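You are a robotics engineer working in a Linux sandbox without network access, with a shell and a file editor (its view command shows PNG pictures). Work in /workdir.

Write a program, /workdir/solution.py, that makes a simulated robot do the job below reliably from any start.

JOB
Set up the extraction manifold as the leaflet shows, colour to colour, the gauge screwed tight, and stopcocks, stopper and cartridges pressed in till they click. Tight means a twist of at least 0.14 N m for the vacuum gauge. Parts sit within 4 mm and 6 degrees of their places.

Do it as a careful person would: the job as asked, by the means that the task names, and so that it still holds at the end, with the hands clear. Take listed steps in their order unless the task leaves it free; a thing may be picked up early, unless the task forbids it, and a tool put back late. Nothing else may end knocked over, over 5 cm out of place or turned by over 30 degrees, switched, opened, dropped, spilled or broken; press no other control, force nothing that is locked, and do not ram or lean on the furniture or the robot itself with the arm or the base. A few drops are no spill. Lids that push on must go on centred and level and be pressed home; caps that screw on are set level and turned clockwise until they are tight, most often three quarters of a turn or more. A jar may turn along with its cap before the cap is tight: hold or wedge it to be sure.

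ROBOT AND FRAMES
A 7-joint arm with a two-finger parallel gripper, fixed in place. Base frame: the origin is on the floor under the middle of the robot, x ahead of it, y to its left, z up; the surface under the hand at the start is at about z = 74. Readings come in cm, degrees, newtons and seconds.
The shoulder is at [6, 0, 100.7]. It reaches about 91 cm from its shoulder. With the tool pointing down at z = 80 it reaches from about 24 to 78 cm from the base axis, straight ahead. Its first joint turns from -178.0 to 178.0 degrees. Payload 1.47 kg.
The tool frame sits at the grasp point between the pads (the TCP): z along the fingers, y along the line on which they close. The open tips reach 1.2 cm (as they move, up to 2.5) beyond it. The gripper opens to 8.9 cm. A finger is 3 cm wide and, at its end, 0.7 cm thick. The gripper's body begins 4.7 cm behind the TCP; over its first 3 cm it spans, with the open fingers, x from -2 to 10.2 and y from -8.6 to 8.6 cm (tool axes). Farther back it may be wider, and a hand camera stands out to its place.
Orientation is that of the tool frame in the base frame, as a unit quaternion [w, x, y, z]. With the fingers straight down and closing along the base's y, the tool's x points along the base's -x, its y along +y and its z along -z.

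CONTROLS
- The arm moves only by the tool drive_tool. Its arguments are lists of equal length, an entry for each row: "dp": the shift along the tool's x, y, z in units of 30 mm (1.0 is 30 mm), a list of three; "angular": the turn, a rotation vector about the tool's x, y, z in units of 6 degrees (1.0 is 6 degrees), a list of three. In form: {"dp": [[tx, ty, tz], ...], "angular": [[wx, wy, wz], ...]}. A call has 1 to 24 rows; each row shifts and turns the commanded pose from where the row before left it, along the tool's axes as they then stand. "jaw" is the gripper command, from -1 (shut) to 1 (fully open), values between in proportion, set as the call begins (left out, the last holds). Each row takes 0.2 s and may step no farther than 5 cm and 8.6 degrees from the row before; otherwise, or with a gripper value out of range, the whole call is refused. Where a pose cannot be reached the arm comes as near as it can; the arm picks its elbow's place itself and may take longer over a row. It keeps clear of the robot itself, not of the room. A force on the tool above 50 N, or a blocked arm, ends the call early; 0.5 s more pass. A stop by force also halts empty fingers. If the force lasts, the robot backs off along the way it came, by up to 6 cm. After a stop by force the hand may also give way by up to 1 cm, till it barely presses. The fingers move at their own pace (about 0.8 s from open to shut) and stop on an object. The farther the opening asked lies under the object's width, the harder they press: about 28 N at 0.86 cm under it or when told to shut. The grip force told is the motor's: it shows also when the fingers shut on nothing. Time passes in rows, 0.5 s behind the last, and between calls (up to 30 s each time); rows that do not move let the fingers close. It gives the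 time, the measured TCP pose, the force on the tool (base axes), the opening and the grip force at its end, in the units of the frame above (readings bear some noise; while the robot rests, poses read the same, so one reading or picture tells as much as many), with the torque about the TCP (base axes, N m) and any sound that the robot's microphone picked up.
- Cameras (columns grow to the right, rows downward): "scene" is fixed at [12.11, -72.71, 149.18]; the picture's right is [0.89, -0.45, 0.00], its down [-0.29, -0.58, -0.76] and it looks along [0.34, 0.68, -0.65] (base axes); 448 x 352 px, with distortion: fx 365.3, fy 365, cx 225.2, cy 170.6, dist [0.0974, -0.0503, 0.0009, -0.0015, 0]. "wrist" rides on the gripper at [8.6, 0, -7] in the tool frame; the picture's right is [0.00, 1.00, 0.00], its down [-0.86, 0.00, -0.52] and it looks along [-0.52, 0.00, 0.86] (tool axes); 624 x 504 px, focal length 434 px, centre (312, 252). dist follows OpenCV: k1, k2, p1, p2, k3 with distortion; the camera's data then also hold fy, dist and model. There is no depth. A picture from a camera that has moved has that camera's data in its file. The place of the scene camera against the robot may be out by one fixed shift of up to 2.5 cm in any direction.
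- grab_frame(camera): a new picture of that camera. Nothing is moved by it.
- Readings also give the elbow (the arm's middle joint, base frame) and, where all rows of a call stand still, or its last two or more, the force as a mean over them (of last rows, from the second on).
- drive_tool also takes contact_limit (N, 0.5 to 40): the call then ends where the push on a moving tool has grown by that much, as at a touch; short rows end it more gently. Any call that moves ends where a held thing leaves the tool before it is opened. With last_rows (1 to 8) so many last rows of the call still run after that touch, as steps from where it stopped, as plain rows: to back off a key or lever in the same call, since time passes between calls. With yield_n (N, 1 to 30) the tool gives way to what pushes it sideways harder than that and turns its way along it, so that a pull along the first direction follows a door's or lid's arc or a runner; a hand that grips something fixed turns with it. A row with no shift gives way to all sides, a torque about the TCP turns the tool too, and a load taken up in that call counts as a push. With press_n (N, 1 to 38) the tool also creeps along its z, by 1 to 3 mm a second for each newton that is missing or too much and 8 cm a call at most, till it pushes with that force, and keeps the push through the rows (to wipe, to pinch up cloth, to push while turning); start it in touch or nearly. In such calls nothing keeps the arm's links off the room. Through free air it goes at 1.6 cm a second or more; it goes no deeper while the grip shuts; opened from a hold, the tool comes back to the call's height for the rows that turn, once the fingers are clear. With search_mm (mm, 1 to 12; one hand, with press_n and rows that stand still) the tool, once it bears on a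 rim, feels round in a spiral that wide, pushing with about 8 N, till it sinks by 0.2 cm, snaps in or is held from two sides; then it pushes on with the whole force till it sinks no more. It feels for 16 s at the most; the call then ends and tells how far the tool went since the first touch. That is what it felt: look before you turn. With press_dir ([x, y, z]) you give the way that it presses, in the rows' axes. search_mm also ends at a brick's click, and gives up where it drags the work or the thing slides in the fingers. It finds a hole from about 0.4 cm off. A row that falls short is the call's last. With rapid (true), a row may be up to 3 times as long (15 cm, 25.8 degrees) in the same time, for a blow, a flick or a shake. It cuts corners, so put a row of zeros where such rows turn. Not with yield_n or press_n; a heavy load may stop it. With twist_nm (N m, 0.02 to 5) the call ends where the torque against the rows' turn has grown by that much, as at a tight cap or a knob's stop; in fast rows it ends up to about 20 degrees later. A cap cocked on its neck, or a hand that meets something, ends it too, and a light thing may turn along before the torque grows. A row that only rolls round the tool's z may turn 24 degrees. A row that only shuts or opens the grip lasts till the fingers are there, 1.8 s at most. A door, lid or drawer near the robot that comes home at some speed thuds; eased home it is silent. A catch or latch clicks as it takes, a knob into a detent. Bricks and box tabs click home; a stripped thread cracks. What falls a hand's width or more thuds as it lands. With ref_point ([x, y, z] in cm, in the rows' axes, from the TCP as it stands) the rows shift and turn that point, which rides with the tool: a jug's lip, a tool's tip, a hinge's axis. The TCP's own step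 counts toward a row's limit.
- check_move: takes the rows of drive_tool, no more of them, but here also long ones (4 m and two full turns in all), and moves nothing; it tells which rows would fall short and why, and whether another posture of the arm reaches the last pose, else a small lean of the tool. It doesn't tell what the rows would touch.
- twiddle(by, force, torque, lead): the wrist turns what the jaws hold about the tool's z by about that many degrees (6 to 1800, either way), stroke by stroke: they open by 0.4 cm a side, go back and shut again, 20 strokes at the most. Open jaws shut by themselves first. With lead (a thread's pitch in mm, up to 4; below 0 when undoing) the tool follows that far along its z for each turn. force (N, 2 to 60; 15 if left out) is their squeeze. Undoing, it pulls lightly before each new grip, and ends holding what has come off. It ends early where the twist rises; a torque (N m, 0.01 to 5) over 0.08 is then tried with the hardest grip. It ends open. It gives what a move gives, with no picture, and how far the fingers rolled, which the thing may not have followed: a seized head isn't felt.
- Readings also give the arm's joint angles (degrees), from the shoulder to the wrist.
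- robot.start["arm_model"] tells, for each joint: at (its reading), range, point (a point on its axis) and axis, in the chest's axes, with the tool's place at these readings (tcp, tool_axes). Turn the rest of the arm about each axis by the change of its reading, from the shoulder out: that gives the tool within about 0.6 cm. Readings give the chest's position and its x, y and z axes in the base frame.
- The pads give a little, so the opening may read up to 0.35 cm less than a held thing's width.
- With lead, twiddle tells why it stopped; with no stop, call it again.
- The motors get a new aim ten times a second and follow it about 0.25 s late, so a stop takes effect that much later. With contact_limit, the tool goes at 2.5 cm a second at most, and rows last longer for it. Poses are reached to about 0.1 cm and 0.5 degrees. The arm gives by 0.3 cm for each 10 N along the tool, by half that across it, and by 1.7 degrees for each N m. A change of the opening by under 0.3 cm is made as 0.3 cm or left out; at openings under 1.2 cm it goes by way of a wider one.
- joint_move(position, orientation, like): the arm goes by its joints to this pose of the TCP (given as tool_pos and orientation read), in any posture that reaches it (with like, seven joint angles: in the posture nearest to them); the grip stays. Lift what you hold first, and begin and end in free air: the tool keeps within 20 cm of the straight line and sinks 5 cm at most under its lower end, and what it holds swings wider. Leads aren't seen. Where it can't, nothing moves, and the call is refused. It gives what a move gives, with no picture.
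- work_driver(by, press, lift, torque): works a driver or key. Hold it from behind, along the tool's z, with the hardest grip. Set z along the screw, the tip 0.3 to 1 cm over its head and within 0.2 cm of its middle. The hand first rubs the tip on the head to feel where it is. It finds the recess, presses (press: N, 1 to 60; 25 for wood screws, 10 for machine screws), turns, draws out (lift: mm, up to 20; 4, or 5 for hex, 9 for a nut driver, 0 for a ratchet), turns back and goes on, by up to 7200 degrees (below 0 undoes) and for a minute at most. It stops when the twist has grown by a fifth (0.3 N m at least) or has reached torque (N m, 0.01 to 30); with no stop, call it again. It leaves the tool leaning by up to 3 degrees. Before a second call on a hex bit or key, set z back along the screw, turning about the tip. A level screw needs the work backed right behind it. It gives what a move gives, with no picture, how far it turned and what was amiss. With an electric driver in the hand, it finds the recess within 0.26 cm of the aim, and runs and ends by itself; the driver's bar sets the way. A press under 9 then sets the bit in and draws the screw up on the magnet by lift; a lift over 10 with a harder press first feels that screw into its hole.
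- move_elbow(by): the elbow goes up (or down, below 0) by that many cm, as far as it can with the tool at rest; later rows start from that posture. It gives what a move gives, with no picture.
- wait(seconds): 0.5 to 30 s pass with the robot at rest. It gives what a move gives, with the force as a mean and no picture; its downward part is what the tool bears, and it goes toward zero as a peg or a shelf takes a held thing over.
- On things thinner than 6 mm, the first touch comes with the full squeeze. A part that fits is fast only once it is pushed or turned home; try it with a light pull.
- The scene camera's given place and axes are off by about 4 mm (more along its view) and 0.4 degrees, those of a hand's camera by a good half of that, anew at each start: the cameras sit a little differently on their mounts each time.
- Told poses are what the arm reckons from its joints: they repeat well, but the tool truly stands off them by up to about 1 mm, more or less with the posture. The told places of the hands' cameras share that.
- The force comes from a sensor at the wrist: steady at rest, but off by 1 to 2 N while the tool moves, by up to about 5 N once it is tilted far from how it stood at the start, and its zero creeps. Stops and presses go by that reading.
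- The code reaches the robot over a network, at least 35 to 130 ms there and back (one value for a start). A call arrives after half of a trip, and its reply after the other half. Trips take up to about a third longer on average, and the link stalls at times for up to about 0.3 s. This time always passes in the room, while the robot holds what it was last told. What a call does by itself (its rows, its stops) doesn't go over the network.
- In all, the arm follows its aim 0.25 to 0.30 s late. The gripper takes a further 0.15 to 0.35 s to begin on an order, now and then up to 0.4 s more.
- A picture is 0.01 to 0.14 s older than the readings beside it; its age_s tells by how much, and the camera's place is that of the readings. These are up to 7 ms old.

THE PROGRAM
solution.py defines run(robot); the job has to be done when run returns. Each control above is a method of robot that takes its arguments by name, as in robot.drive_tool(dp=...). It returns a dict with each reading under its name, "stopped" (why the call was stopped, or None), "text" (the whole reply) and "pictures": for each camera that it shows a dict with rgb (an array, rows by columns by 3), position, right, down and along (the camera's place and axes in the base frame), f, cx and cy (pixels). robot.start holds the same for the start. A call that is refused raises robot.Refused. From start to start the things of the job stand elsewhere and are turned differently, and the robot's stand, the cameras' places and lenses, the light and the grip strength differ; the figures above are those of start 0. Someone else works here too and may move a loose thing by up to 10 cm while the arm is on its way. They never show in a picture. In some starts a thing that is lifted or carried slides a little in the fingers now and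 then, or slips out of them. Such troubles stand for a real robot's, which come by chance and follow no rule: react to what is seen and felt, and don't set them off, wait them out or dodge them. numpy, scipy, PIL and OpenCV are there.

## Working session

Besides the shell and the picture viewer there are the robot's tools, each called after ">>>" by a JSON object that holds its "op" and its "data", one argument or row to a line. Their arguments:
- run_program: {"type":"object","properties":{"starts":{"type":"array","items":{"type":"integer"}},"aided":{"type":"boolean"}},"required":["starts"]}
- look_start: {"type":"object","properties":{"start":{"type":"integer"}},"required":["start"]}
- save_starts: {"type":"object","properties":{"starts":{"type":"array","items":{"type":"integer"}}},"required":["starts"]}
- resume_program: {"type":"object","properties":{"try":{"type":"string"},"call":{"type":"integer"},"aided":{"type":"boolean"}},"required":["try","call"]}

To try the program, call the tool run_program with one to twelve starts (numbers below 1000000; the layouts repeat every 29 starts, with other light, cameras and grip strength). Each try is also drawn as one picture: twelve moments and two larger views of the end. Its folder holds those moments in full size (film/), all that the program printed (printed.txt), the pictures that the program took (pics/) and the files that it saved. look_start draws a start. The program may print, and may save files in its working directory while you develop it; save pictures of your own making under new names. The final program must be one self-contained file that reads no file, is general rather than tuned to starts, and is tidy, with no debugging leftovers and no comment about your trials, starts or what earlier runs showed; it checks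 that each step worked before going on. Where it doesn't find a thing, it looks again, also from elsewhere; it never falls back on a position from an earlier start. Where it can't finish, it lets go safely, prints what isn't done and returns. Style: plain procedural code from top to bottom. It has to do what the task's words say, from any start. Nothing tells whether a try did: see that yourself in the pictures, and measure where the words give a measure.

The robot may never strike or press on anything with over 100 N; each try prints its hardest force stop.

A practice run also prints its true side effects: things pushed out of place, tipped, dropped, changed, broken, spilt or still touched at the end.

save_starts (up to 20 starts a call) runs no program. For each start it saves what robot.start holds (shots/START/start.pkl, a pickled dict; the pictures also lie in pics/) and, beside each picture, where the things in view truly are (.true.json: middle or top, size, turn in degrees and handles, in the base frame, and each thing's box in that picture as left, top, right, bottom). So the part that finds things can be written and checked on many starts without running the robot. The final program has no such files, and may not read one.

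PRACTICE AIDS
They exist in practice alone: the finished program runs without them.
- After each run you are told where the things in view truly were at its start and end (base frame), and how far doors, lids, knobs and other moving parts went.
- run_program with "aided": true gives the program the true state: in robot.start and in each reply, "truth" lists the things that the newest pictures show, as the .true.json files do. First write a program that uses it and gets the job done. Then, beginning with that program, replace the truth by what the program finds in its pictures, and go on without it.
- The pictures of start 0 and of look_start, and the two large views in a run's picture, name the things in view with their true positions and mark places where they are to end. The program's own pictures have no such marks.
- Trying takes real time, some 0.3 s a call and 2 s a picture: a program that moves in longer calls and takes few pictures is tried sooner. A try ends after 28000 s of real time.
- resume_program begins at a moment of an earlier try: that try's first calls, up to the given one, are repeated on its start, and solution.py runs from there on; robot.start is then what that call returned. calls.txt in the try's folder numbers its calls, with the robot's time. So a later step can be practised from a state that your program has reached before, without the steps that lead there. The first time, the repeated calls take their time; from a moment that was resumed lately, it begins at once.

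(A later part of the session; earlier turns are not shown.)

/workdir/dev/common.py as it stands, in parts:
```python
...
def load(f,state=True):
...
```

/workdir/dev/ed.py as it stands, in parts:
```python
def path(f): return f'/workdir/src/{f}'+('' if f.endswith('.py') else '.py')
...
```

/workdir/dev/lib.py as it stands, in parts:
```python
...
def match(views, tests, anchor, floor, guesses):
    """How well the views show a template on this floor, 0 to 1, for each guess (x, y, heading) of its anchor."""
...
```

```bash
cd /workdir; cat src/g_handling.py src/h_steps.py
```

```text
# ---------------------------------------------------------------- taking and putting

HOPS = [(0, 0), (1, 0), (-1, 0), (0, 1), (0, -1), (2, 0), (-2, 0), (1, 1), (-1, -1), (1, -1), (-1, 1), (3, 0), (-3, 0)]
CLICKING = ("stopper", "stopcock", "cartridge")
THREAD = 0.45    # how far the gauge sinks as it is screwed in


def rise(height):
    if not glide(shift(Z * height) @ tool_pose(), 0.6, contact_limit=12):
        raise RuntimeError("the hand met something as it rose")


def lower(goal, mouth=0.0):
    """Go straight down to a little under a pose till something is felt, slowly at the mouth and at the end."""
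    height, poses = (tool_pose() - goal)[2, 3], []
    while height > -0.35:
        height -= 0.06 if height < 0.7 or abs(height - mouth) < 0.55 else 0.3
        poses.append(shift(Z * height) @ goal)
    return not follow(poses, contact_limit=3)


def press(force, rows=6):
    """Push straight down with this force, giving way to the sides."""
    order("drive_tool", dp=STILL * rows, angular=STILL * rows, press_n=force, yield_n=2,
          press_dir=(-tool_pose()[2, :3]).tolist())
    note(f"press {force} F{STATE['reading']['ft_force']} at {THINGS[STATE['held']][:3, 3].round(2) if STATE['held'] else 0}")  #DBG


def grasp(name, hold):
    """Come in over a thing, look once more and close the jaws on it."""
    set_jaws(hold["opening"])
    before = site(THINGS[name])
    travel(shift(hold["away"]) @ before @ hold["tool"])
    if not measure([look()], name):
        locate(name)
        set_jaws(hold["opening"])
    spun = np.linalg.norm(turn_between(before, site(THINGS[name])))
    if apart(before, THINGS[name]) > 1 or spun > (40 if name in ON else 20):
        raise RuntimeError(f"the {name} was not where it had been")
    goal = site(THINGS[name]) @ hold["tool"]
    STATE["failed"].append(goal)
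    travel(shift(hold["away"]) @ goal)
    glide(shift(0.1 * hold["away"]) @ goal, 0.5, contact_limit=4)
    if hold["fitting"] and lying(THINGS[name]) and name != "gauge" and lower(goal):
        error = Z * np.clip((tool_pose() - goal)[2, 3] + 0.18, -0.2, 0.2)
        note(f"touch {(tool_pose() - goal)[2, 3] + 0.18:.2f}")  #DBG
        THINGS[name], goal = shift(error) @ THINGS[name], shift(error) @ goal
    settle(goal)
    if apart(tool_pose(), goal) > 0.35:
        raise RuntimeError(f"the fingers met something beside the {name}")
    gap = order("drive_tool", dp=STILL, angular=STILL, jaw=-1)["finger_gap"]
    note(f"gap {gap} for {hold['width']}")  #DBG
    if gap < 0.5 or hold["fitting"] and not -0.5 < gap - hold["width"] < 0.3:
        set_jaws(hold["opening"])
        raise RuntimeError(f"the fingers did not get a true hold on the {name}")
    error = inverse(tool_pose()) @ goal    # the jaws centre and square the thing; the rest of the error stays
    grip = shift(error[:3, 3] * (1, 0, 1)) @ turn(Y, turn_between(np.eye(4), error)[1]) @ inverse(goal) @ THINGS[name]
    STATE.update(held=name, grip=grip, width=max(gap, hold["width"] - 0.2), rest=THINGS[name], source=ON.pop(name, None))


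def let_go(base):
    name, STATE["held"] = STATE["held"], None
    if base:
        ON[name] = base
    set_jaws(STATE["width"] + LOOSE)
    rise(5)


def check_handle(view, name):
    """Measure the held stopcock. If it has spun in the fingers, it has to be taken afresh."""
    before = THINGS[name]
    scores = [handle_score(view, name, before @ turn(Z, spin)) for spin in range(0, 360, 6)]
    note(f"handle gain {max(scores[3:-2]) - scores[0]:.0f} at {6 * np.argmax(scores)}")  #DBG
    measure([view], name)
    if max(scores[3:-2]) > scores[0] + 100 or abs(turn_between(before, THINGS[name])[2]) > 10:
        STATE["failed"].pop()
        raise RuntimeError(f"the {name} has turned in the fingers")


def line_up(name, base, seat):
    """Bring the held part over its seat, and measure both with the hand turned as it will be."""
    def hover():
        return shift(Z * (depth_in(name, base) + 1.5)) @ THINGS[base] @ seat @ inverse(STATE["grip"])

    if base == "tank":
        dial = THINGS["gauge"]
        view = look_at("gauge", dial[:3, 3], 24)
        in_view = np.isfinite(read(view, "light", apply(dial, circle(0, 0, 2))[None])).all()
        if in_view and (not measure([view], "gauge") or apart(dial, THINGS["gauge"]) > 0.4):
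            raise RuntimeError("the tank was not where it had been")
        travel(hover())
        measure([look()], name)
        return travel(hover())
    for _ in range(2):
        mouth = apply(THINGS[base] @ seat, Z * (depth_in(name, base) - PARTS[kind_of(name)][2]))
        views, boxes = [], surroundings()
        lookouts = [viewpoint(mouth, distance, frame(hover()[:3, :3]), 20) for distance in (16, 19, 22, 26, 30)]
        for pose in [pose for pose in lookouts if room_at(boxes, pose) > 1.5][:1] + [hover()]:
            travel(pose)
            views.append(look())
        if (kind_of(name), base) == ("stopcock", "lid"):
            check_handle(views[-1], name)
        else:
            measure(views[-1:], name)
        if all(measure(views, one) for one in ["lid"] * (kind_of(base) == "stopcock") + [base]):
            return None
        locate("lid" if kind_of(base) == "stopcock" else base)
    raise RuntimeError(f"the {base} could not be measured")


def sink(name, target):
    """Press the held part lightly for as long as it sinks; gives its height over the target."""
    before, height = np.inf, (THINGS[name] - target)[2, 3]
    while 0.15 < height < before - 0.1:
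        press(7, min(24, 5 + int(3 * height)))
        before, height = height, (THINGS[name] - target)[2, 3]
    return height


def press_till_click(name, forces):
    for force in forces:
        if not STATE["clicked"]:
            press(force)
    press(2, 4)
    if STATE["clicked"]:
        DONE.add(name)
    return STATE["clicked"]


def stands_loose(name, target):
    """Whether a stopper or stopcock that has not clicked is so far in its socket that it can be let go."""
    if kind_of(name) == "cartridge" or not measure([look()], name):
        return False
    off = apply(THINGS[name] - target, -Z * PARTS[kind_of(name)][2])
    note(f"loose {off.round(2)}")  #DBG
    return np.hypot(*off[:2]) < 0.35 and abs(off[2]) < 0.3


def insert(name, base, seat):
    """Lower the held part into its seat; where it meets the rim, feel round for the hole and try to each side."""
    kind, thread, STATE["clicked"] = kind_of(name), THREAD * (base == "brass"), False
    depth, target = depth_in(name, base) - thread, shift(Z * thread) @ THINGS[base] @ seat
    end, inside = -Z * (PARTS[kind][2] if kind in PARTS else 0), min(0.4, depth / 2)
    for hop in HOPS[:5] if kind in CLICKING else HOPS:
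        goal, tip = target @ inverse(STATE["grip"]), apply(STATE["grip"], end)
        goal = shift(apply(turn(Z, heading(goal[:3, 0])), (*hop, 0)) * 0.25) @ goal
        settle(shift(Z * (depth + 0.35)) @ goal, tip)
        lower(goal, depth)
        note(f"hop {hop} h{(THINGS[name] - target)[2, 3]:.2f} off {(apply(tool_pose(), tip) - apply(goal, tip))[:2].round(2)}")  #DBG
        height = sink(name, target)
        if height > inside and kind in CLICKING:
            order("drive_tool", dp=STILL * 4, angular=STILL * 4, press_n=9, search_mm=2.5,
                  press_dir=(-tool_pose()[2, :3]).tolist())
            note(f"search h{(THINGS[name] - target)[2, 3]:.2f} off {(apply(tool_pose(), tip) - apply(goal, tip))[:2].round(2)}")  #DBG
            height = sink(name, target)
        if kind not in CLICKING or base in HOLES:
            if height < inside:
                return
        elif height < depth - 0.2 or STATE["clicked"]:
            if press_till_click(name, (12, 18, 24, 30)) or stands_loose(name, target):
                return
        rise(max(depth + 0.6 - (THINGS[name] - target)[2, 3], 0.5))
        measure([look()], name)
    raise RuntimeError(f"the {name} would not go into the {base}")


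def push_home(name):
    """Press on the top of a part that stands loose in its socket with the shut fingertips, till it clicks."""
    boxes = surroundings(name)
    goal = min((shift(THINGS[name][:3, 3]) @ hand(angle) @ shift(-Z * fingertip(0)) for angle in range(0, 360, 15)),
               key=lambda pose: effort(boxes, pose, 0, 4 * Z))
    travel(shift(3 * Z) @ goal)
    set_jaws(0)
    settle(shift(0.6 * Z) @ goal)
    STATE["clicked"] = False
    lower(goal)
    clicked = press_till_click(name, (15, 22, 29, 36))
    rise(4)
    if not clicked:
        raise RuntimeError(f"the {name} did not click")


def screw_tight():
    """Turn the gauge till the twist is well over what is asked. If it binds at once, it is askew: undo it."""
    STATE["held"], ON["gauge"], rolled, tight = None, "brass", 0, False
    for _ in range(4):
        if not tight:
            reply = order("twiddle", by=1080, force=15, torque=0.2, lead=1)
            rolled, tight = rolled + reply["fingers rolled"], "rose to the torque" in str(reply["stopped"])
            note(f"twiddle {rolled} {reply['stopped']}")  #DBG
    if tight and rolled < 200 and not STATE["turned"]:
        order("twiddle", by=-rolled - 120, force=25, lead=-1)
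        set_jaws(STATE["width"] + LOOSE)
    elif tight:
        DONE.add("gauge")
    STATE["turned"] = True
    rise(5)


def put(name, base, seat):
    """Set the held thing into a seat of this base, or down on the table; let go, and see how it stands."""
    if base is None:
        seat = site(seat) @ inverse(site(STATE["rest"])) @ STATE["rest"]
        goal = seat @ inverse(STATE["grip"])
        travel(shift(2.5 * Z) @ goal)
        lower(goal)
    else:
        line_up(name, base, seat)
        insert(name, base, seat)
    if base == "brass":
        screw_tight()
    else:
        let_go(base)
    THINGS[name] = THINGS[base] @ seat if base else seat
    if not measure([look()], name) and name not in DONE:
        locate(name)
    if base: note(f"seated {name} {(inverse(THINGS[base] @ seat) @ THINGS[name])[:3, 3].round(2)} {turn_between(THINGS[base] @ seat, THINGS[name]).round(1)}")  #DBG
    if kind_of(name) in CLICKING and name not in DONE and is_home(name):
        push_home(name)


def carry(name, hold, base, seat):
    """Take a thing and put it in a seat. Unless all of that works, the hold stays on the list of failed ones."""
    grasp(name, hold)
    rise(depth_in(name, STATE["source"]) + 0.8)
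    put(name, base, seat)
    STATE["failed"].pop()


def put_back(name):
    """Set the held thing down where it is safe: in the stand that it came from, or on the table."""
    base = STATE["source"]
    if base:
        cost, seat = best_seat(name, STATE["grip"], STATE["width"], base)
    else:
        same = dict(tool=inverse(site(STATE["rest"])) @ STATE["rest"] @ inverse(STATE["grip"]), width=STATE["width"])
        cost, seat = best_spot(name, STATE["grip"], STATE["width"], STATE["rest"], same)
    try:
        if cost < np.inf:
            put(name, base, seat)
    finally:
        if STATE["held"]:
            put(name, None, STATE["rest"])


def pull_lid_near():
    """Pinch an end port of the lid, whose grip is out of reach, and slide it toward the robot."""
    pose, boxes, load = THINGS["lid"], surroundings("lid"), load_points("lid")
    hold = rank(boxes, pose, [holding((x, 0, 4.15), hand(angle, pitch), 1.3, pitch / 15, False) for x in (-8.5, 8.5)
                              for angle in range(0, 360, 15) for pitch in (24, 36, 48, 60)], 0)[0]
    for length, aside in itertools.product((12, 8, 4), (0, 25, -25, 50, -50)):
        slide = -length * way(bearing(pose[:3, 3])[0] + aside)
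        if hold["cost"] < np.inf and all(
                distances(boxes, apply(shift(slide * share) @ pose, load)).min() > 1.5
                and clearance(boxes, shift(slide * share) @ pose @ hold["tool"], 2.5) > 0.5 for share in (0.3, 0.6, 1)):
            grasp("lid", hold)
            glide(shift(slide + 0.1 * Z) @ tool_pose(), 0.5, contact_limit=10)
            return let_go(None)
    raise RuntimeError("the lid is out of reach")


def make_room(name):
    """Set aside a part that lies in the way of the hand."""
    for other in neighbours(name):
        locate(other)
        move = plan(other, aside=True)
        if move:
            return carry(other, *move)
    raise RuntimeError(f"there is no way to take the {name}")


# ---------------------------------------------------------------- the job

STEPS = ["gauge", "rack", *[f"{colour} tube" for colour in HUES], "lid", "stopper",
         *[f"{colour} {kind}" for kind in ("stopcock", "cartridge") for colour in HUES]]


def advance(name):
    """Take a part one move nearer its place: home, to a stand on the way, or to a handier place on the table."""
    if is_home(name) and kind_of(name) in ("stopper", "cartridge"):
        push_home(name)
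    elif not is_home(name) or kind_of(name) in ("gauge", "stopcock"):
        move = plan(name)
        if move:
            carry(name, *move)
        elif name == "lid" and bearing(THINGS[name][:3, 3])[1] > 70:
            pull_lid_near()
        else:
            make_room(name)
        return move is not None and move[1] != home_of(name)
    return False


def install(name):
    """Move a part till it is home. After any trouble, look at it afresh."""
    kind, troubles, seen = kind_of(name), 0, False
    for _ in range(20):
        try:
            if STATE["held"]:
                put_back(STATE["held"])
            if not seen and home_of(name) in ("tank", "brass"):
                locate("tank")
            if kind == "tube" and name not in THINGS:
                read_tubes()
            if not seen:
                locate(name)
            seen = advance(name)
            if kind in ("rack", "tube", "lid") and is_home(name):
                DONE.add(name)
        except (RuntimeError, ValueError) as trouble:
            print(f"At the {name}: {trouble}.")
            note(f"TROUBLE {name}: {trouble}")  #DBG
            troubles, seen = troubles + 1 + 3 * ("to be found" in str(trouble)), False
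        if name in DONE:
            return
        if troubles > 7:
            break
    raise RuntimeError(f"the {name} could not be put in its place")


def stand_clear():
    """Set down what is still held and take the hand away from the work."""
    try:
        if STATE["held"]:
            put_back(STATE["held"])
        overview(bearing(THINGS["tank"][:3, 3])[0] if "tank" in THINGS else 0, False)
    except (RuntimeError, ValueError) as trouble:
        print(f"While standing clear: {trouble}.")


def run(robot):
    STATE.update(robot=robot, reading=robot.start, held=None, clicked=False, turned=False, failed=[],
                 correction=np.eye(4))
    STATE["mount"] = inverse(tool_pose()) @ told_camera(robot.start["pictures"]["wrist"])
    load_arm(robot.start)
    try:
        take_stock()
        note("survey done")  #DBG
        calibrate()
        for name in STEPS:
            note(f"=== {name}")  #DBG
            install(name)
    except (RuntimeError, ValueError) as trouble:
        print(f"Stopped: {trouble}.")
    stand_clear()
    undone = [name for name in STEPS if name not in DONE]
    print("Not done: " + ", ".join(undone) if undone else "The manifold is set up.")
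```

```bash
cd /workdir; ls dev runs | head -150; cat dev/common.py dev/t_show.py dev/t_pics.py dev/ed.py dev/build.py dev/lg.py
```

```text
dev:
base0.py
build.py
cal1.py
common.py
d0.npy
dry.py
ed.py
exp0.py
geo.py
held.py
kin0.py
lg.py
lib.py
m1.py
m2.py
m3.py
mont.py
old.py
resume.py
sv.py
t_brass.py
t_cal.py
t_cand.py
t_cr.py
t_cr2.py
t_crop.py
t_dry.py
t_find.py
t_held.py
t_lid.py
t_map.py
t_meas.py
t_off.py
t_pics.py
t_plan.py
t_re.py
t_rim.py
t_rim2.py
t_see.py
t_show.py
t_side.py
t_size.py
t_spin.py
t_spin2.py
t_spin3.py
t_two.py
t_upto.py
t_w2.py
t_way.py
truth.py

runs:
002_start1
003_start0
004_start0
005_start0
006_start0
007_start0
008_start0
009_start0
010_start0
011_start0
012_start0
012_start1
012_start10
012_start11
012_start2
012_start3
012_start4
012_start5
012_start6
012_start7
012_start8
012_start9
013_start0
013_start1
013_start10
013_start12
013_start3
013_start4
013_start7
013_start9
014_start0
014_start3
014_start9
015_start0
015_start9
016_start1
017_start0
017_start1
017_start10
017_start12
017_start2
017_start3
017_start4
017_start5
017_start6
017_start7
017_start8
017_start9
018_start4
019_start4
020_start4
021_start0
021_start1
021_start10
021_start12
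021_start2
021_start3
021_start4
021_start5
021_start6
021_start7
021_start8
021_start9
022_start1
023_start1
024_start11
024_start13
024_start14
024_start30
024_start31
024_start32
024_start34
024_start35
024_start36
024_start38
024_start39
024_start41
import sys,pickle,glob,time,os,subprocess
subprocess.run([sys.executable,'/workdir/dev/build.py','--lib'])
sys.path.insert(0,'/workdir/dev')
from lib import *
import lib
NOM=frame(np.array([[0, 1, 0], [-0.8554, 0, -0.518], [-0.518, 0, 0.8554]]).T, (8.6, 0, -7.02))
def reset(i=0):
    s=pickle.load(open(f'/workdir/shots/{i if i<15 else 0}/start.pkl','rb')); load_arm(s)
    THINGS.clear(); DONE.clear(); ON.clear(); STATE.update(reading=s,mount=NOM,correction=np.eye(4),held=None,grip=np.eye(4),failed=[])
import json,re
_idx={}
def load(f,state=True):
    d=pickle.load(open(f,'rb'))
    if 'pictures' in d: STATE['reading']=d['state']; v=make_view(d['pictures']['wrist'])
    else:
        STATE['reading']=d['reading']
        if 'state' in d:
            D=os.path.dirname(f)
            if D not in _idx: _idx[D]={(tuple(j['position']),j['age_s']):g for g in glob.glob(D+'/pics/*wrist.json') for j in [json.load(open(g))]}
            d['picture']['rgb']=cv2.imread(_idx[D][(tuple(np.round(d['picture']['position'],2).tolist()),d['picture']['age_s'])][:-4]+'png')[:,:,::-1]
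            if state:
                STATE.update(d['state'])
                for a,b in ((THINGS,'things'),(ON,'on'),(DONE,'done')): a.clear(); a.update(d[b])
            else: STATE['mount']=d['state']['mount']
        v=make_view(d['picture'])
    v['name']=f[-24:-4]; return v
def marks(run):
    return {' '.join(l.split()[2:]):int(l.split()[0]) for l in open(f'/workdir/runs/{run}/log.txt')}
def views(run,a=0,b=9999,state=False):
    return [load(f,state) for f in sorted(glob.glob(f'/workdir/runs/{run}/v*.pkl')) if a<int(f[-8:-4])<=b]
def survey_views(run): return views(run,0,marks(run)['survey done'])
def canvas(v,s=1): return cv2.resize(np.clip(v['rgb'],0,255).astype(np.uint8)[:,:,::-1].copy(),None,fx=s,fy=s,interpolation=cv2.INTER_CUBIC)
def draw_boxes(im,v,names,s=1):
    for n in names:
        for b in BOXES[kind_of(n)]:
            p=project(v,apply(THINGS[n],corners(b)))
            if np.abs(p).max()>3000: continue
            p=((p+.5)*s).astype(int)
            for i in range(8):
                for k in (1,2,4):
                    if not i&k: cv2.line(im,tuple(map(int,p[i])),tuple(map(int,p[i|k])),(0,255,255),1)
def draw_fit(v,name,pose=None,s=3,size=None,gamma=0.7):
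    pts,n,off,sh,_=trace(v,name,edges(name),THINGS[name] if pose is None else pose,3); px=project(v,pts)
    im=(255*(canvas(v,s)/255.)**gamma).astype(np.uint8)
    for p,nn,o,w in zip(px,n,off,sh):
        q=(p+.5)*s; cv2.circle(im,(int(q[0]),int(q[1])),max(1,int(s*np.ptp(px,axis=0).max()/(size or 400)*1.2)),(0,255,0) if w>.5 and abs(o)<1 else (0,0,255),-1)
    if len(px)==0: return im[:50,:50]
    lo=np.maximum((px.min(0)-14)*s,0).astype(int); hi=((px.max(0)+14)*s).astype(int)
    im=im[lo[1]:hi[1],lo[0]:hi[0]]
    if size: k=size/max(im.shape[:2]); im=cv2.resize(im,None,fx=k,fy=k,interpolation=cv2.INTER_AREA if k<1 else cv2.INTER_CUBIC)
    return im
def tile(ims,cols,out='/workdir/v/a.png'):
    h=max(i.shape[0] for i in ims); w=max(i.shape[1] for i in ims)
    ims=[cv2.copyMakeBorder(i,0,h-i.shape[0]+2,0,w-i.shape[1]+2,0) for i in ims]
    while len(ims)%cols: ims.append(ims[0]*0)
    cv2.imwrite(out,np.vstack([np.hstack(ims[i:i+cols]) for i in range(0,len(ims),cols)]))
"""t_show.py size run:start:call:name ...  refit and draw"""
from common import *
ims=[]; size=int(sys.argv[1])
for a in sys.argv[2:]:
    run,st,call,n=a.split(':'); n=n.replace('_sc',' stopcock').replace('_ct',' cartridge').replace('_',' ').replace('sc stand','stopcock stand')
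    reset(int(st)); v=load(f'/workdir/runs/{int(run):03d}_start{st}/v{int(call):04d}.pkl'); STATE['log']=[]
    p,s=refit([v],n,THINGS[n]); print(a,re.sub(' +',' ',' | '.join(x.split(' ',2)[2] for x in STATE['log'])))
    ims.append(draw_fit(v,n,p,4,size,.6))
tile(ims,max(1,1000//size))
"""whole pictures with boxes: t_pics.py run start scale cols call..."""
from common import *
run,st,s,cols=int(sys.argv[1]),int(sys.argv[2]),float(sys.argv[3]),int(sys.argv[4]); ims=[]; reset(st)
for c in sys.argv[5:]:
    v=load(f'/workdir/runs/{run:03d}_start{st}/v{int(c):04d}.pkl'); im=(255*(canvas(v,s)/255.)**.8).astype(np.uint8)
    draw_boxes(im,v,[n for n in THINGS if n!="table's end" and n not in ('leaflet','brass')] if os.environ.get('B') else [],s)
    cv2.putText(im,f'{c} {np.round(STATE["reading"]["joint angles"]).astype(int).tolist()}',(3,12),0,.4,(0,0,255),1); ims.append(im)
tile(ims,cols)
def path(f): return f'/workdir/src/{f}'+('' if f.endswith('.py') else '.py')
def sub(f, old, new):
    s=open(path(f)).read()
    assert s.count(old)==1, (f, s.count(old), old[:60])
    open(path(f),'w').write(s.replace(old,new))
def between(f, a, b, new):
    s=open(path(f)).read()
    i=s.index(a); j=s.index(b,i+1) if b else len(s)
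    open(path(f),'w').write(s[:i]+new+s[j:])
import sys,glob,re
final='--final' in sys.argv
extra=[a for a in sys.argv[1:] if not a.startswith('--')]
src=''.join(open(f).read() for f in sorted(glob.glob('/workdir/src/[a-z]_*.py')))
open('/workdir/dev/lib.py','w').write(src)
if '--lib' not in sys.argv:
    if final: src=''.join(l for l in src.splitlines(True) if not l.rstrip().endswith('#DBG'))
    open('/workdir/solution.py','w').write(src+''.join(open(e).read() for e in extra))
    print(len(src.splitlines()),'lines')
"""compact log: lg.py run start [from-call to-call | step name]"""
import sys,re
run,st=sys.argv[1:3]
L=open(f'/workdir/runs/{int(run):03d}_start{st}/log.txt').read().splitlines()
a=sys.argv[3:]
if len(a)==2 and a[0].isdigit(): L=[l for l in L if int(a[0])<=int(l.split()[0])<=int(a[1])]
elif a:
    out=[];on=False
    for l in L:
        if '===' in l: on=any(x in l for x in a)
        if on: out.append(l)
    L=out
for l in L:
    if 'the force on the tool changed' in l: continue
    l=re.sub(r' t\d+ ',' ',l,count=1); l=l.replace('measure','m').replace('stopcock','sc').replace('cartridge','ct')
    l=re.sub(r'\[ *','[',l); l=re.sub(r' *\]',']',l); l=re.sub(r' +',' ',l); l=re.sub(r'(?<![\d])0\.(?=\d)','.',l); l=re.sub(r'-?0\.(?=[ \]])','0',l)
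    print(l[:150])
```

```bash
cd /workdir/dev; python lg.py 24 11 1150 1400 | grep -v deviates | cut -c1-140 | head -120; ls ../runs/024_start11/v1[12-3]*.pkl | xargs -n1 basename | tr '\n' ' '
```

```text
1160 m green ct .38 d[-.02 0 -.03] r[.2 .3 0] at [33.05 47.29 100.87]
1160 m lid .68 d[-.01 .01 -.01] r[-.1 0 -.1] at [34.94 45.66 84.02]
1160 m green sc .53 d[.06 .05 0] r[.1 0 2.4] at [33.16 47.41 92.02]
1164 hop (0, 0) h.69 off [.01 -.06]
1165 press 7 F[-1.0, -2.4, 7.0] at [33.24 47.38 99.23]
1166 search h.33 off [.04 .05]
1167 press 7 F[1.2, -2.8, 6.8] at [33.21 47.42 98.95]
1168 drive_tool: None heard snap F[.7, -1.9, 9.7] at [34.62, 46.36, 97.12]
1168 press 12 F[.7, -1.9, 9.7] at [33.2 47.39 98.57]
1169 press 2 F[2.6, .8, 2.5] at [33.18 47.38 98.57]
1173 m green ct .84 d[.02 0 .01] r[.3 -.2 0] at [33.18 47.4 98.63]
1173 seated green ct [.02 -.01 .01] [0 -.3 0]
1173 === blue ct
1179 m blue ct .99 d[-.26 .06 .03] r[5.9 0 1.3] at [40.66 30.19 75.08]
1179 m blue ct .99 d[-.42 -.64 .04] r[7.4 0 2.4] at [40.66 30.19 75.09]
1179 plan blue ct -> None cost 17.2 ease 1 berth .15 hold 4.3 w1.6 pitch -20 head -0 seat [20.7 36.7 75.1] -27
1184 m blue ct .97 d[.01 .02 .06] r[-.6 0 -.2] at [40.66 30.17 75.11]
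1188 gap 1.55 for 1.56
1199 m blue ct .93 d[.01 -.44 -.02] r[5.1 0 .9] at [20.52 36.3 75.03]
1199 plan blue ct -> blue sc cost 3.9 ease 1 berth .15 hold 3.3 w1.6 pitch 52 head 0 seat [0 0 6.6] -135
1206 m blue ct .99 d[-.02 -.06 .02] r[1.1 0 .2] at [20.48 36.25 75.07]
1208 touch -.02
1212 gap 1.44 for 1.56
1217 TROUBLE blue ct: the hand met something on its way in
1226 m blue ct .99 d[.04 -.07 .02] r[1.4 -.1 .2] at [18.76 37.88 75.07]
1230 m blue ct 1.00 d[.06 .38 .01] r[-3.6 0 -1.] at [18.8 37.93 75.06]
1230 m blue ct 1.00 d[-.02 .06 .01] r[-.1 0 0] at [18.8 37.93 75.06]
1230 plan blue ct -> blue sc cost 5.5 ease 1 berth .15 hold 4.6 w1.6 pitch 45 head 0 seat [0 0 6.6] -135
1234 m blue ct .99 d[.01 -.05 .02] r[0 0 0] at [18.76 37.89 75.07]
1236 touch -.01
1240 gap 1.44 for 1.56
1251 m blue ct .58 d[-.01 -.03 -.02] r[.5 .1 0] at [36.61 43.81 100.95]
1251 m lid .04 d[.2 .63 -.01] r[-.1 -.1 -1.] at [35.14 46.29 84.02]
1255 m lid .00 d[0 0 0] r[0 0 0] at [34.94 45.66 84.03]
1255 m lid .00 d[0 0 0] r[0 0 0] at [34.94 45.66 84.03]
1258 m tank .60 d[-.94 -1.02 0] r[0 0 2.6] at [34.04 44.69 74.]
1261 m lid .04 d[-.82 -.09 .02] r[0 0 -2.8] at [33.15 44.56 84.02]
1261 m lid .04 d[-.82 -.09 .02] r[0 0 -2.8] at [33.15 44.56 84.02]
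1261 searching lid None
1264 searching lid 11
1294 searching lid -5
1327 TROUBLE blue ct: the lid is not to be found
1335 m blue ct .97 d[-.51 -.08 0] r[2. 0 .7] at [18.41 38.32 75.05]
1339 m blue ct 1.00 d[.08 .36 .02] r[-3.6 0 -.9] at [18.43 38.36 75.07]
1339 m blue ct 1.00 d[-.02 .04 .01] r[-.1 0 0] at [18.43 38.36 75.06]
1339 plan blue ct -> blue sc cost 10.4 ease 1 berth .15 hold 9.6 w1.6 pitch 45 head 0 seat [0 0 6.6] -135
1344 m blue ct .99 d[.02 -.03 .02] r[.2 0 0] at [18.42 38.33 75.07]
1346 touch .00
1350 gap 1.44 for 1.56
1359 TROUBLE blue ct: the hand met something on its way in
1370 m blue ct .99 d[-.04 -.09 .01] r[.5 0 .1] at [18.69 37.94 75.06]
1375 m blue ct 1.00 d[.05 .41 .01] r[-5.5 0 -1.6] at [18.71 37.98 75.06]
1375 m blue ct 1.00 d[-.02 .04 .01] r[-.1 0 0] at [18.71 37.98 75.06]
1375 plan blue ct -> None cost 13.5 ease 1 berth .15 hold 1.3 w1.6 pitch -10 head 180 seat [12.3 43.5 75.1] -42
1379 m blue ct .84 d[-.02 0 .02] r[-.4 -.1 -.1] at [18.7 37.99 75.07]
1382 gap 1.55 for 1.5600000000000005
1389 m blue ct .84 d[.09 .05 .03] r[.3 -.1 0] at [12.37 43.47 75.08]
1389 plan blue ct -> blue sc cost 2.1 ease 1 berth .15 hold 1.6 w1.6 pitch 60 head 0 seat [0 0 6.6] -120
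1394 m blue ct .97 d[.01 -.06 .02] r[.5 0 .1] at [12.33 43.42 75.07]
1396 touch -.01
1400 gap 1.44 for 1.56
v1112.pkl v1117.pkl v1121.pkl v1135.pkl v1142.pkl v1157.pkl v1160.pkl v1173.pkl v1179.pkl v1184.pkl v1199.pkl v1206.pkl v1226.pkl v1230.pkl v1234.pkl v1248.pkl v1251.pkl v1255.pkl v1258.pkl v1261.pkl v1264.pkl v1267.pkl v1270.pkl v1273.pkl v1276.pkl v1279.pkl v1283.pkl v1287.pkl v1290.pkl v1294.pkl v1298.pkl v1301.pkl v1304.pkl v1307.pkl v1310.pkl v1313.pkl v1317.pkl v1321.pkl v1324.pkl v1327.pkl v1335.pkl v1339.pkl v1344.pkl v1358.pkl v1370.pkl v1375.pkl v1379.pkl v1389.pkl v1394.pkl 
```

```bash
cd /workdir/dev; python lg.py 24 38 "purple cartridge" | grep -v deviates | cut -c1-140 | head -120
```

```text
1216 === purple ct
1222 m purple ct .97 d[.05 -.37 0] r[2.3 0 2.] at [37.87 -2.91 75.05]
1222 m purple ct .99 d[.31 -.24 0] r[1. 0 .9] at [37.87 -2.91 75.05]
1222 plan purple ct -> None cost 14.1 ease 1 berth .15 hold 1.3 w1.6 pitch 0 head 180 seat [47.7 32.7 75.] -85
1227 m purple ct .94 d[-.01 .04 .02] r[-.2 -.1 0] at [37.84 -2.93 75.07]
1232 gap 1.56 for 1.5600000000000005
1234 way explored 2
1245 m purple ct .93 d[-.02 -.23 .02] r[2.6 -.1 .3] at [47.47 32.69 75.07]
1245 plan purple ct -> purple sc cost 2.7 ease 1 berth .15 hold 1.5 w1.6 pitch 60 head 0 seat [0 0 6.6] 180
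1250 m purple ct .92 d[.06 -.02 .01] r[.6 0 .1] at [47.45 32.62 75.06]
1254 gap 1.48 for 1.56
1266 m purple ct .18 d[0 .01 .21] r[.1 0 0] at [51.83 1.92 101.09]
1266 m lid .86 d[-.02 .02 .03] r[0 0 -.1] at [51.88 7.35 83.99]
1266 m purple sc .47 d[.05 -.02 -.03] r[0 0 .2] at [51.86 1.89 91.96]
1269 hop (0, 0) h.13 off [.01 .06]
1270 press 12 F[-1.6, .4, 10.1] at [51.94 1.8 98.62]
1271 press 18 F[-.7, .5, 17.2] at [51.9 1.71 98.62]
1272 press 24 F[-1.4, 1.0, 23.9] at [51.9 1.68 98.61]
1273 press 30 F[-2.6, .0, 30.3] at [51.9 1.63 98.56]
1274 press 2 F[-.9, -1.1, 4.7] at [51.68 1.81 98.58]
1277 m purple ct .21 d[0 .01 .04] r[.4 0 0] at [51.65 1.95 99.87]
1281 hop (1, 0) h.79 off [-.02 .01]
1282 press 7 F[-2.1, -.5, 6.4] at [51.95 1.58 99.35]
1283 drive_tool: stopped in row 4: it sank and bears again, or is held from t heard None F[-1.0, .3, 1.7] at [51.39, .65, 95.14]
1283 search h-1.94 off [-.47 .76]
1284 press 12 F[-1.3, -.4, 11.6] at [51.26 2.38 96.61]
1285 press 18 F[-1.0, .7, 16.8] at [51.23 2.36 96.62]
1286 press 24 F[-1.6, .7, 23.2] at [51.22 2.33 96.61]
1287 press 30 F[-1.3, -.1, 28.7] at [51.2 2.32 96.6]
1288 press 2 F[-.7, -.4, .6] at [50.81 2.59 96.26]
1291 m purple ct .25 d[.01 0 .05] r[.4 -.3 0] at [50.91 2.58 99.99]
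1295 hop (-1, 0) h-.08 off [-.04 .02]
1296 press 12 F[-2.1, 1.6, 9.4] at [51.8 2.09 98.36]
1297 press 18 F[-2.4, 3.5, 3.4] at [51.58 2.32 96.7]
1298 press 24 F[-2.3, 1.0, 23.1] at [51.5 2.25 96.62]
1299 press 30 F[-.8, 1.5, 28.6] at [51.46 2.23 96.62]
1300 press 2 F[-.5, -.4, .4] at [51.06 2.51 96.28]
1303 m purple ct .25 d[-.01 .01 -.1] r[.4 .1 0] at [51.11 2.48 99.83]
1306 hop (0, 1) h.00 off [-.01 -.05]
1307 press 12 F[-1.1, -1.1, 9.8] at [52.1 1.75 98.57]
1308 press 18 F[-2.0, -1.5, 17.5] at [52.1 1.67 98.56]
1309 press 24 F[-1.9, -.2, 24.0] at [52.08 1.63 98.55]
1310 press 30 F[-1.3, -.4, 29.6] at [52.1 1.56 98.52]
1311 press 2 F[1.6, -.8, 3.6] at [51.9 1.79 98.57]
1314 m purple ct .27 d[-.02 .01 -.09] r[.6 .3 0] at [51.76 1.82 99.65]
1316 hop (0, -1) h.01 off [-.03 -.14]
1317 press 12 F[-1.8, -.5, 11.0] at [51.59 1.68 98.55]
1318 press 18 F[-1.4, -.6, 17.1] at [51.56 1.63 98.57]
1319 press 24 F[-1.3, .1, 22.9] at [51.54 1.59 98.56]
1320 press 30 F[-1.2, -.4, 29.3] at [51.58 1.52 98.53]
1321 press 2 F[-.7, -.2, 4.1] at [51.36 1.7 98.56]
1324 m purple ct .24 d[0 0 -.09] r[.5 0 0] at [51.3 1.8 99.7]
1324 TROUBLE purple ct: the purple ct would not go into the purple sc
1335 m purple ct .97 d[-.09 -.27 .02] r[8.9 0 1.6] at [50.37 35.74 75.07]
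1340 m purple ct .99 d[-.15 .28 -.01] r[-.1 0 -.2] at [50.38 35.75 75.04]
1340 m purple ct 1.00 d[-.01 .01 0] r[-.1 0 -.1] at [50.38 35.75 75.05]
1340 plan purple ct -> purple sc cost 2.7 ease 1 berth .15 hold 1.5 w1.6 pitch 60 head 0 seat [0 0 6.6] 180
1345 m purple ct .99 d[-.03 -.02 .01] r[1. 0 .2] at [50.35 35.78 75.06]
1347 touch -.06
1349 gap 1.44 for 1.56
1361 m purple ct .34 d[-.03 .01 0] r[.1 .3 0] at [51.89 1.92 100.87]
1361 m lid .84 d[.02 -.01 .05] r[.1 0 0] at [51.9 7.34 84.01]
1361 m purple sc .57 d[.01 -.01 -.03] r[.1 0 -2.] at [51.9 1.87 91.98]
1365 hop (0, 0) h.84 off [.05 -.08]
1366 press 7 F[-2.3, -.6, 6.1] at [51.9 1.79 99.17]
1367 press 7 F[-2.5, -.5, 6.4] at [51.9 1.79 99.15]
1368 search h.32 off [.16 0]
1369 press 7 F[-2.6, -.6, 6.7] at [52.06 1.87 98.9]
1370 drive_tool: None heard snap F[-1.0, -.9, 6.3] at [52.46, .19, 97.15]
1370 press 12 F[-1.0, -.9, 6.3] at [52.04 1.86 98.62]
1371 press 2 F[.1, -.6, 1.1] at [52.04 1.88 98.62]
1375 m purple ct .72 d[.11 .14 -.01] r[0 0 0] at [52.01 2. 98.56]
1375 seated purple ct [.11 .14 -.01] [-.1 0 0]
```

```bash
cd /workdir/dev; python t_show.py 330 24:38:1266:purple_ct 24:38:1277:purple_ct 24:38:1361:purple_ct; cp ../v/a.png ../v/b.png; python t_pics.py 24 38 0.8 2 1250 1266 1345 1361
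```

```text
24:38:1266:purple_ct measure purple cartridge 0.18 d[0. 0.01 0.21] r[ 0.1 -0. -0. ] at [ 51.83 1.92 101.09]
24:38:1277:purple_ct measure purple cartridge 0.21 d[-0. 0.01 0.04] r[0.4 0. 0. ] at [51.65 1.95 99.87]
24:38:1361:purple_ct measure purple cartridge 0.34 d[-0.03 0.01 0. ] r[0.1 0.3 0. ] at [ 51.89 1.92 100.87]
```

View /workdir/v/b.png

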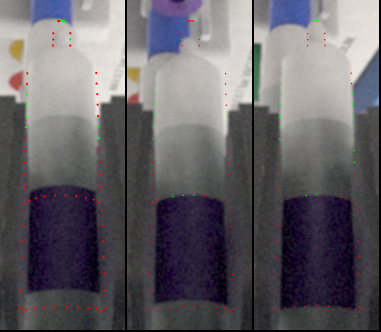

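View /workdir/v/a.png

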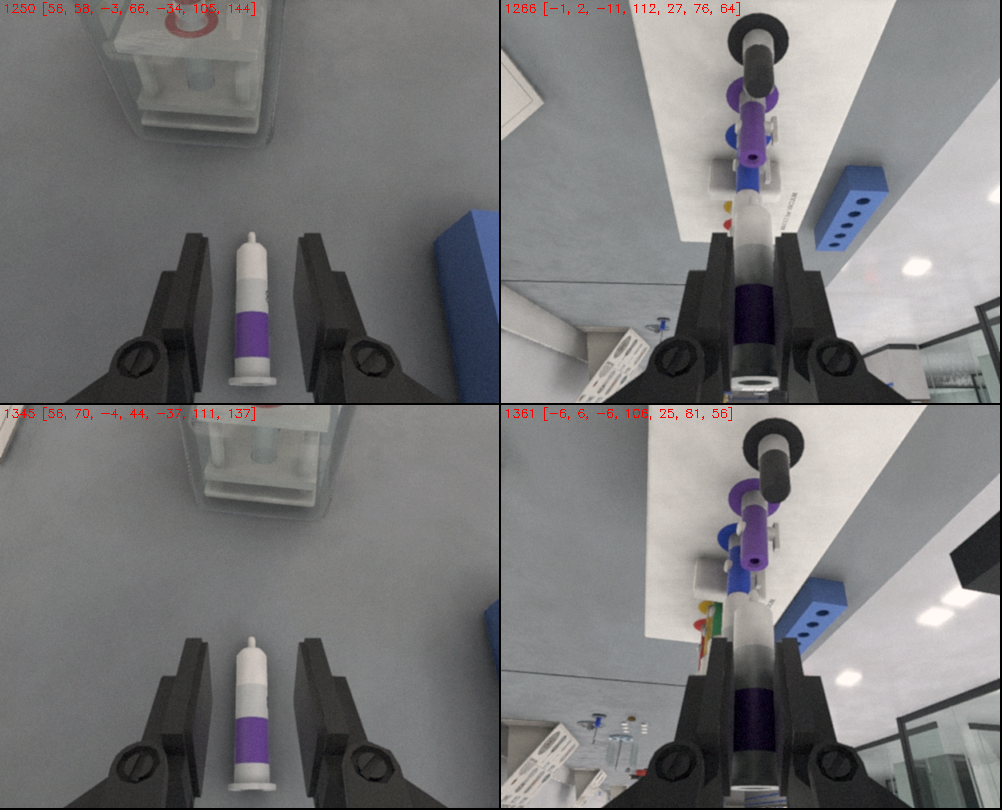

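```bash
cd /workdir/dev; cat > t_held2.py <<'EOF'
"""collect held-part views (those measured in line_up) and refit them"""
from common import *
kind=sys.argv[1]
rows=[]
for D in sorted(glob.glob('/workdir/runs/024_start*')):
    st=int(D.split('start')[1])
    for l in open(D+'/log.txt'):
        m=re.match(r'(\d+) t\d+ measure ((\w+ )?'+kind+r') ([\d.]+) ',l)
        if m:
            f=f'{D}/v{int(m[1]):04d}.pkl'
            if os.path.exists(f):
                d=pickle.load(open(f,'rb'))
                if d['state']['held']==m[2]: rows.append((st,f,m[2],float(m[4])))
pickle.dump(rows,open(f'/tmp/held_{kind}.pkl','wb'))
import collections
by=collections.defaultdict(list)
for st,f,n,s in rows: by[n].append(s)
for n in by: print(n,np.round(sorted(by[n]),2).tolist())
EOF
for k in cartridge stopcock stopper tube; do python t_held2.py $k; done
```

```text
red cartridge [0.28, 0.32, 0.37, 0.47, 0.48, 0.57, 0.57, 0.59, 0.6, 0.64, 0.65, 0.71]
yellow cartridge [0.37, 0.47, 0.48, 0.51, 0.51, 0.52, 0.52, 0.53, 0.55, 0.56, 0.56, 0.6]
green cartridge [0.27, 0.3, 0.31, 0.32, 0.32, 0.32, 0.33, 0.35, 0.38, 0.38, 0.39, 0.39]
blue cartridge [0.34, 0.34, 0.35, 0.36, 0.38, 0.4, 0.41, 0.42, 0.46, 0.49, 0.52, 0.58]
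purple cartridge [0.18, 0.21, 0.24, 0.25, 0.25, 0.27, 0.29, 0.29, 0.3, 0.31, 0.32, 0.32, 0.33, 0.34, 0.34, 0.36, 0.37]
red stopcock [0.52, 0.53, 0.53, 0.54, 0.54, 0.56, 0.57, 0.57, 0.58, 0.58, 0.58, 0.58, 0.59, 0.59, 0.59, 0.6, 0.6, 0.61, 0.62, 0.63, 0.64, 0.64, 0.67, 0.72]
yellow stopcock [0.5, 0.5, 0.5, 0.5, 0.52, 0.54, 0.54, 0.55, 0.56, 0.56, 0.56, 0.56, 0.56, 0.57, 0.58, 0.58, 0.58, 0.59, 0.59, 0.6, 0.6, 0.61, 0.62, 0.62, 0.64, 0.66]
green stopcock [0.31, 0.32, 0.37, 0.37, 0.38, 0.39, 0.42, 0.42, 0.42, 0.44, 0.44, 0.46, 0.47, 0.47, 0.48, 0.48, 0.5, 0.51, 0.51, 0.51, 0.51, 0.51, 0.51, 0.52, 0.52, 0.53, 0.53, 0.54, 0.54, 0.59]
blue stopcock [0.28, 0.28, 0.36, 0.47, 0.48, 0.5, 0.5, 0.5, 0.51, 0.52, 0.52, 0.52, 0.52, 0.54, 0.55, 0.55, 0.56, 0.57, 0.57, 0.57, 0.57, 0.58, 0.59, 0.6, 0.6, 0.61, 0.62, 0.65, 0.71]
purple stopcock [0.3, 0.33, 0.43, 0.46, 0.47, 0.48, 0.49, 0.49, 0.49, 0.49, 0.49, 0.5, 0.5, 0.5, 0.5, 0.5, 0.51, 0.51, 0.52, 0.53, 0.53, 0.53, 0.53, 0.55, 0.56, 0.57]
stopper [0.34, 0.39, 0.44, 0.48, 0.51, 0.53, 0.62, 0.62, 0.64, 0.69, 0.71, 0.72]
red tube [0.65, 0.65, 0.71, 0.72, 0.73, 0.74, 0.75, 0.77, 0.78, 0.78, 0.8, 0.97]
yellow tube [0.48, 0.5, 0.53, 0.54, 0.55, 0.56, 0.57, 0.57, 0.61, 0.64, 0.65, 0.7]
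green tube [0.5, 0.5, 0.56, 0.63, 0.65, 0.65, 0.69, 0.69, 0.71, 0.71, 0.77, 0.79]
blue tube [0.52, 0.57, 0.6, 0.64, 0.66, 0.66, 0.68, 0.72, 0.75, 0.8, 0.8, 0.83]
purple tube [0.53, 0.53, 0.58, 0.58, 0.63, 0.65, 0.65, 0.65, 0.65, 0.67, 0.71, 0.72]
```

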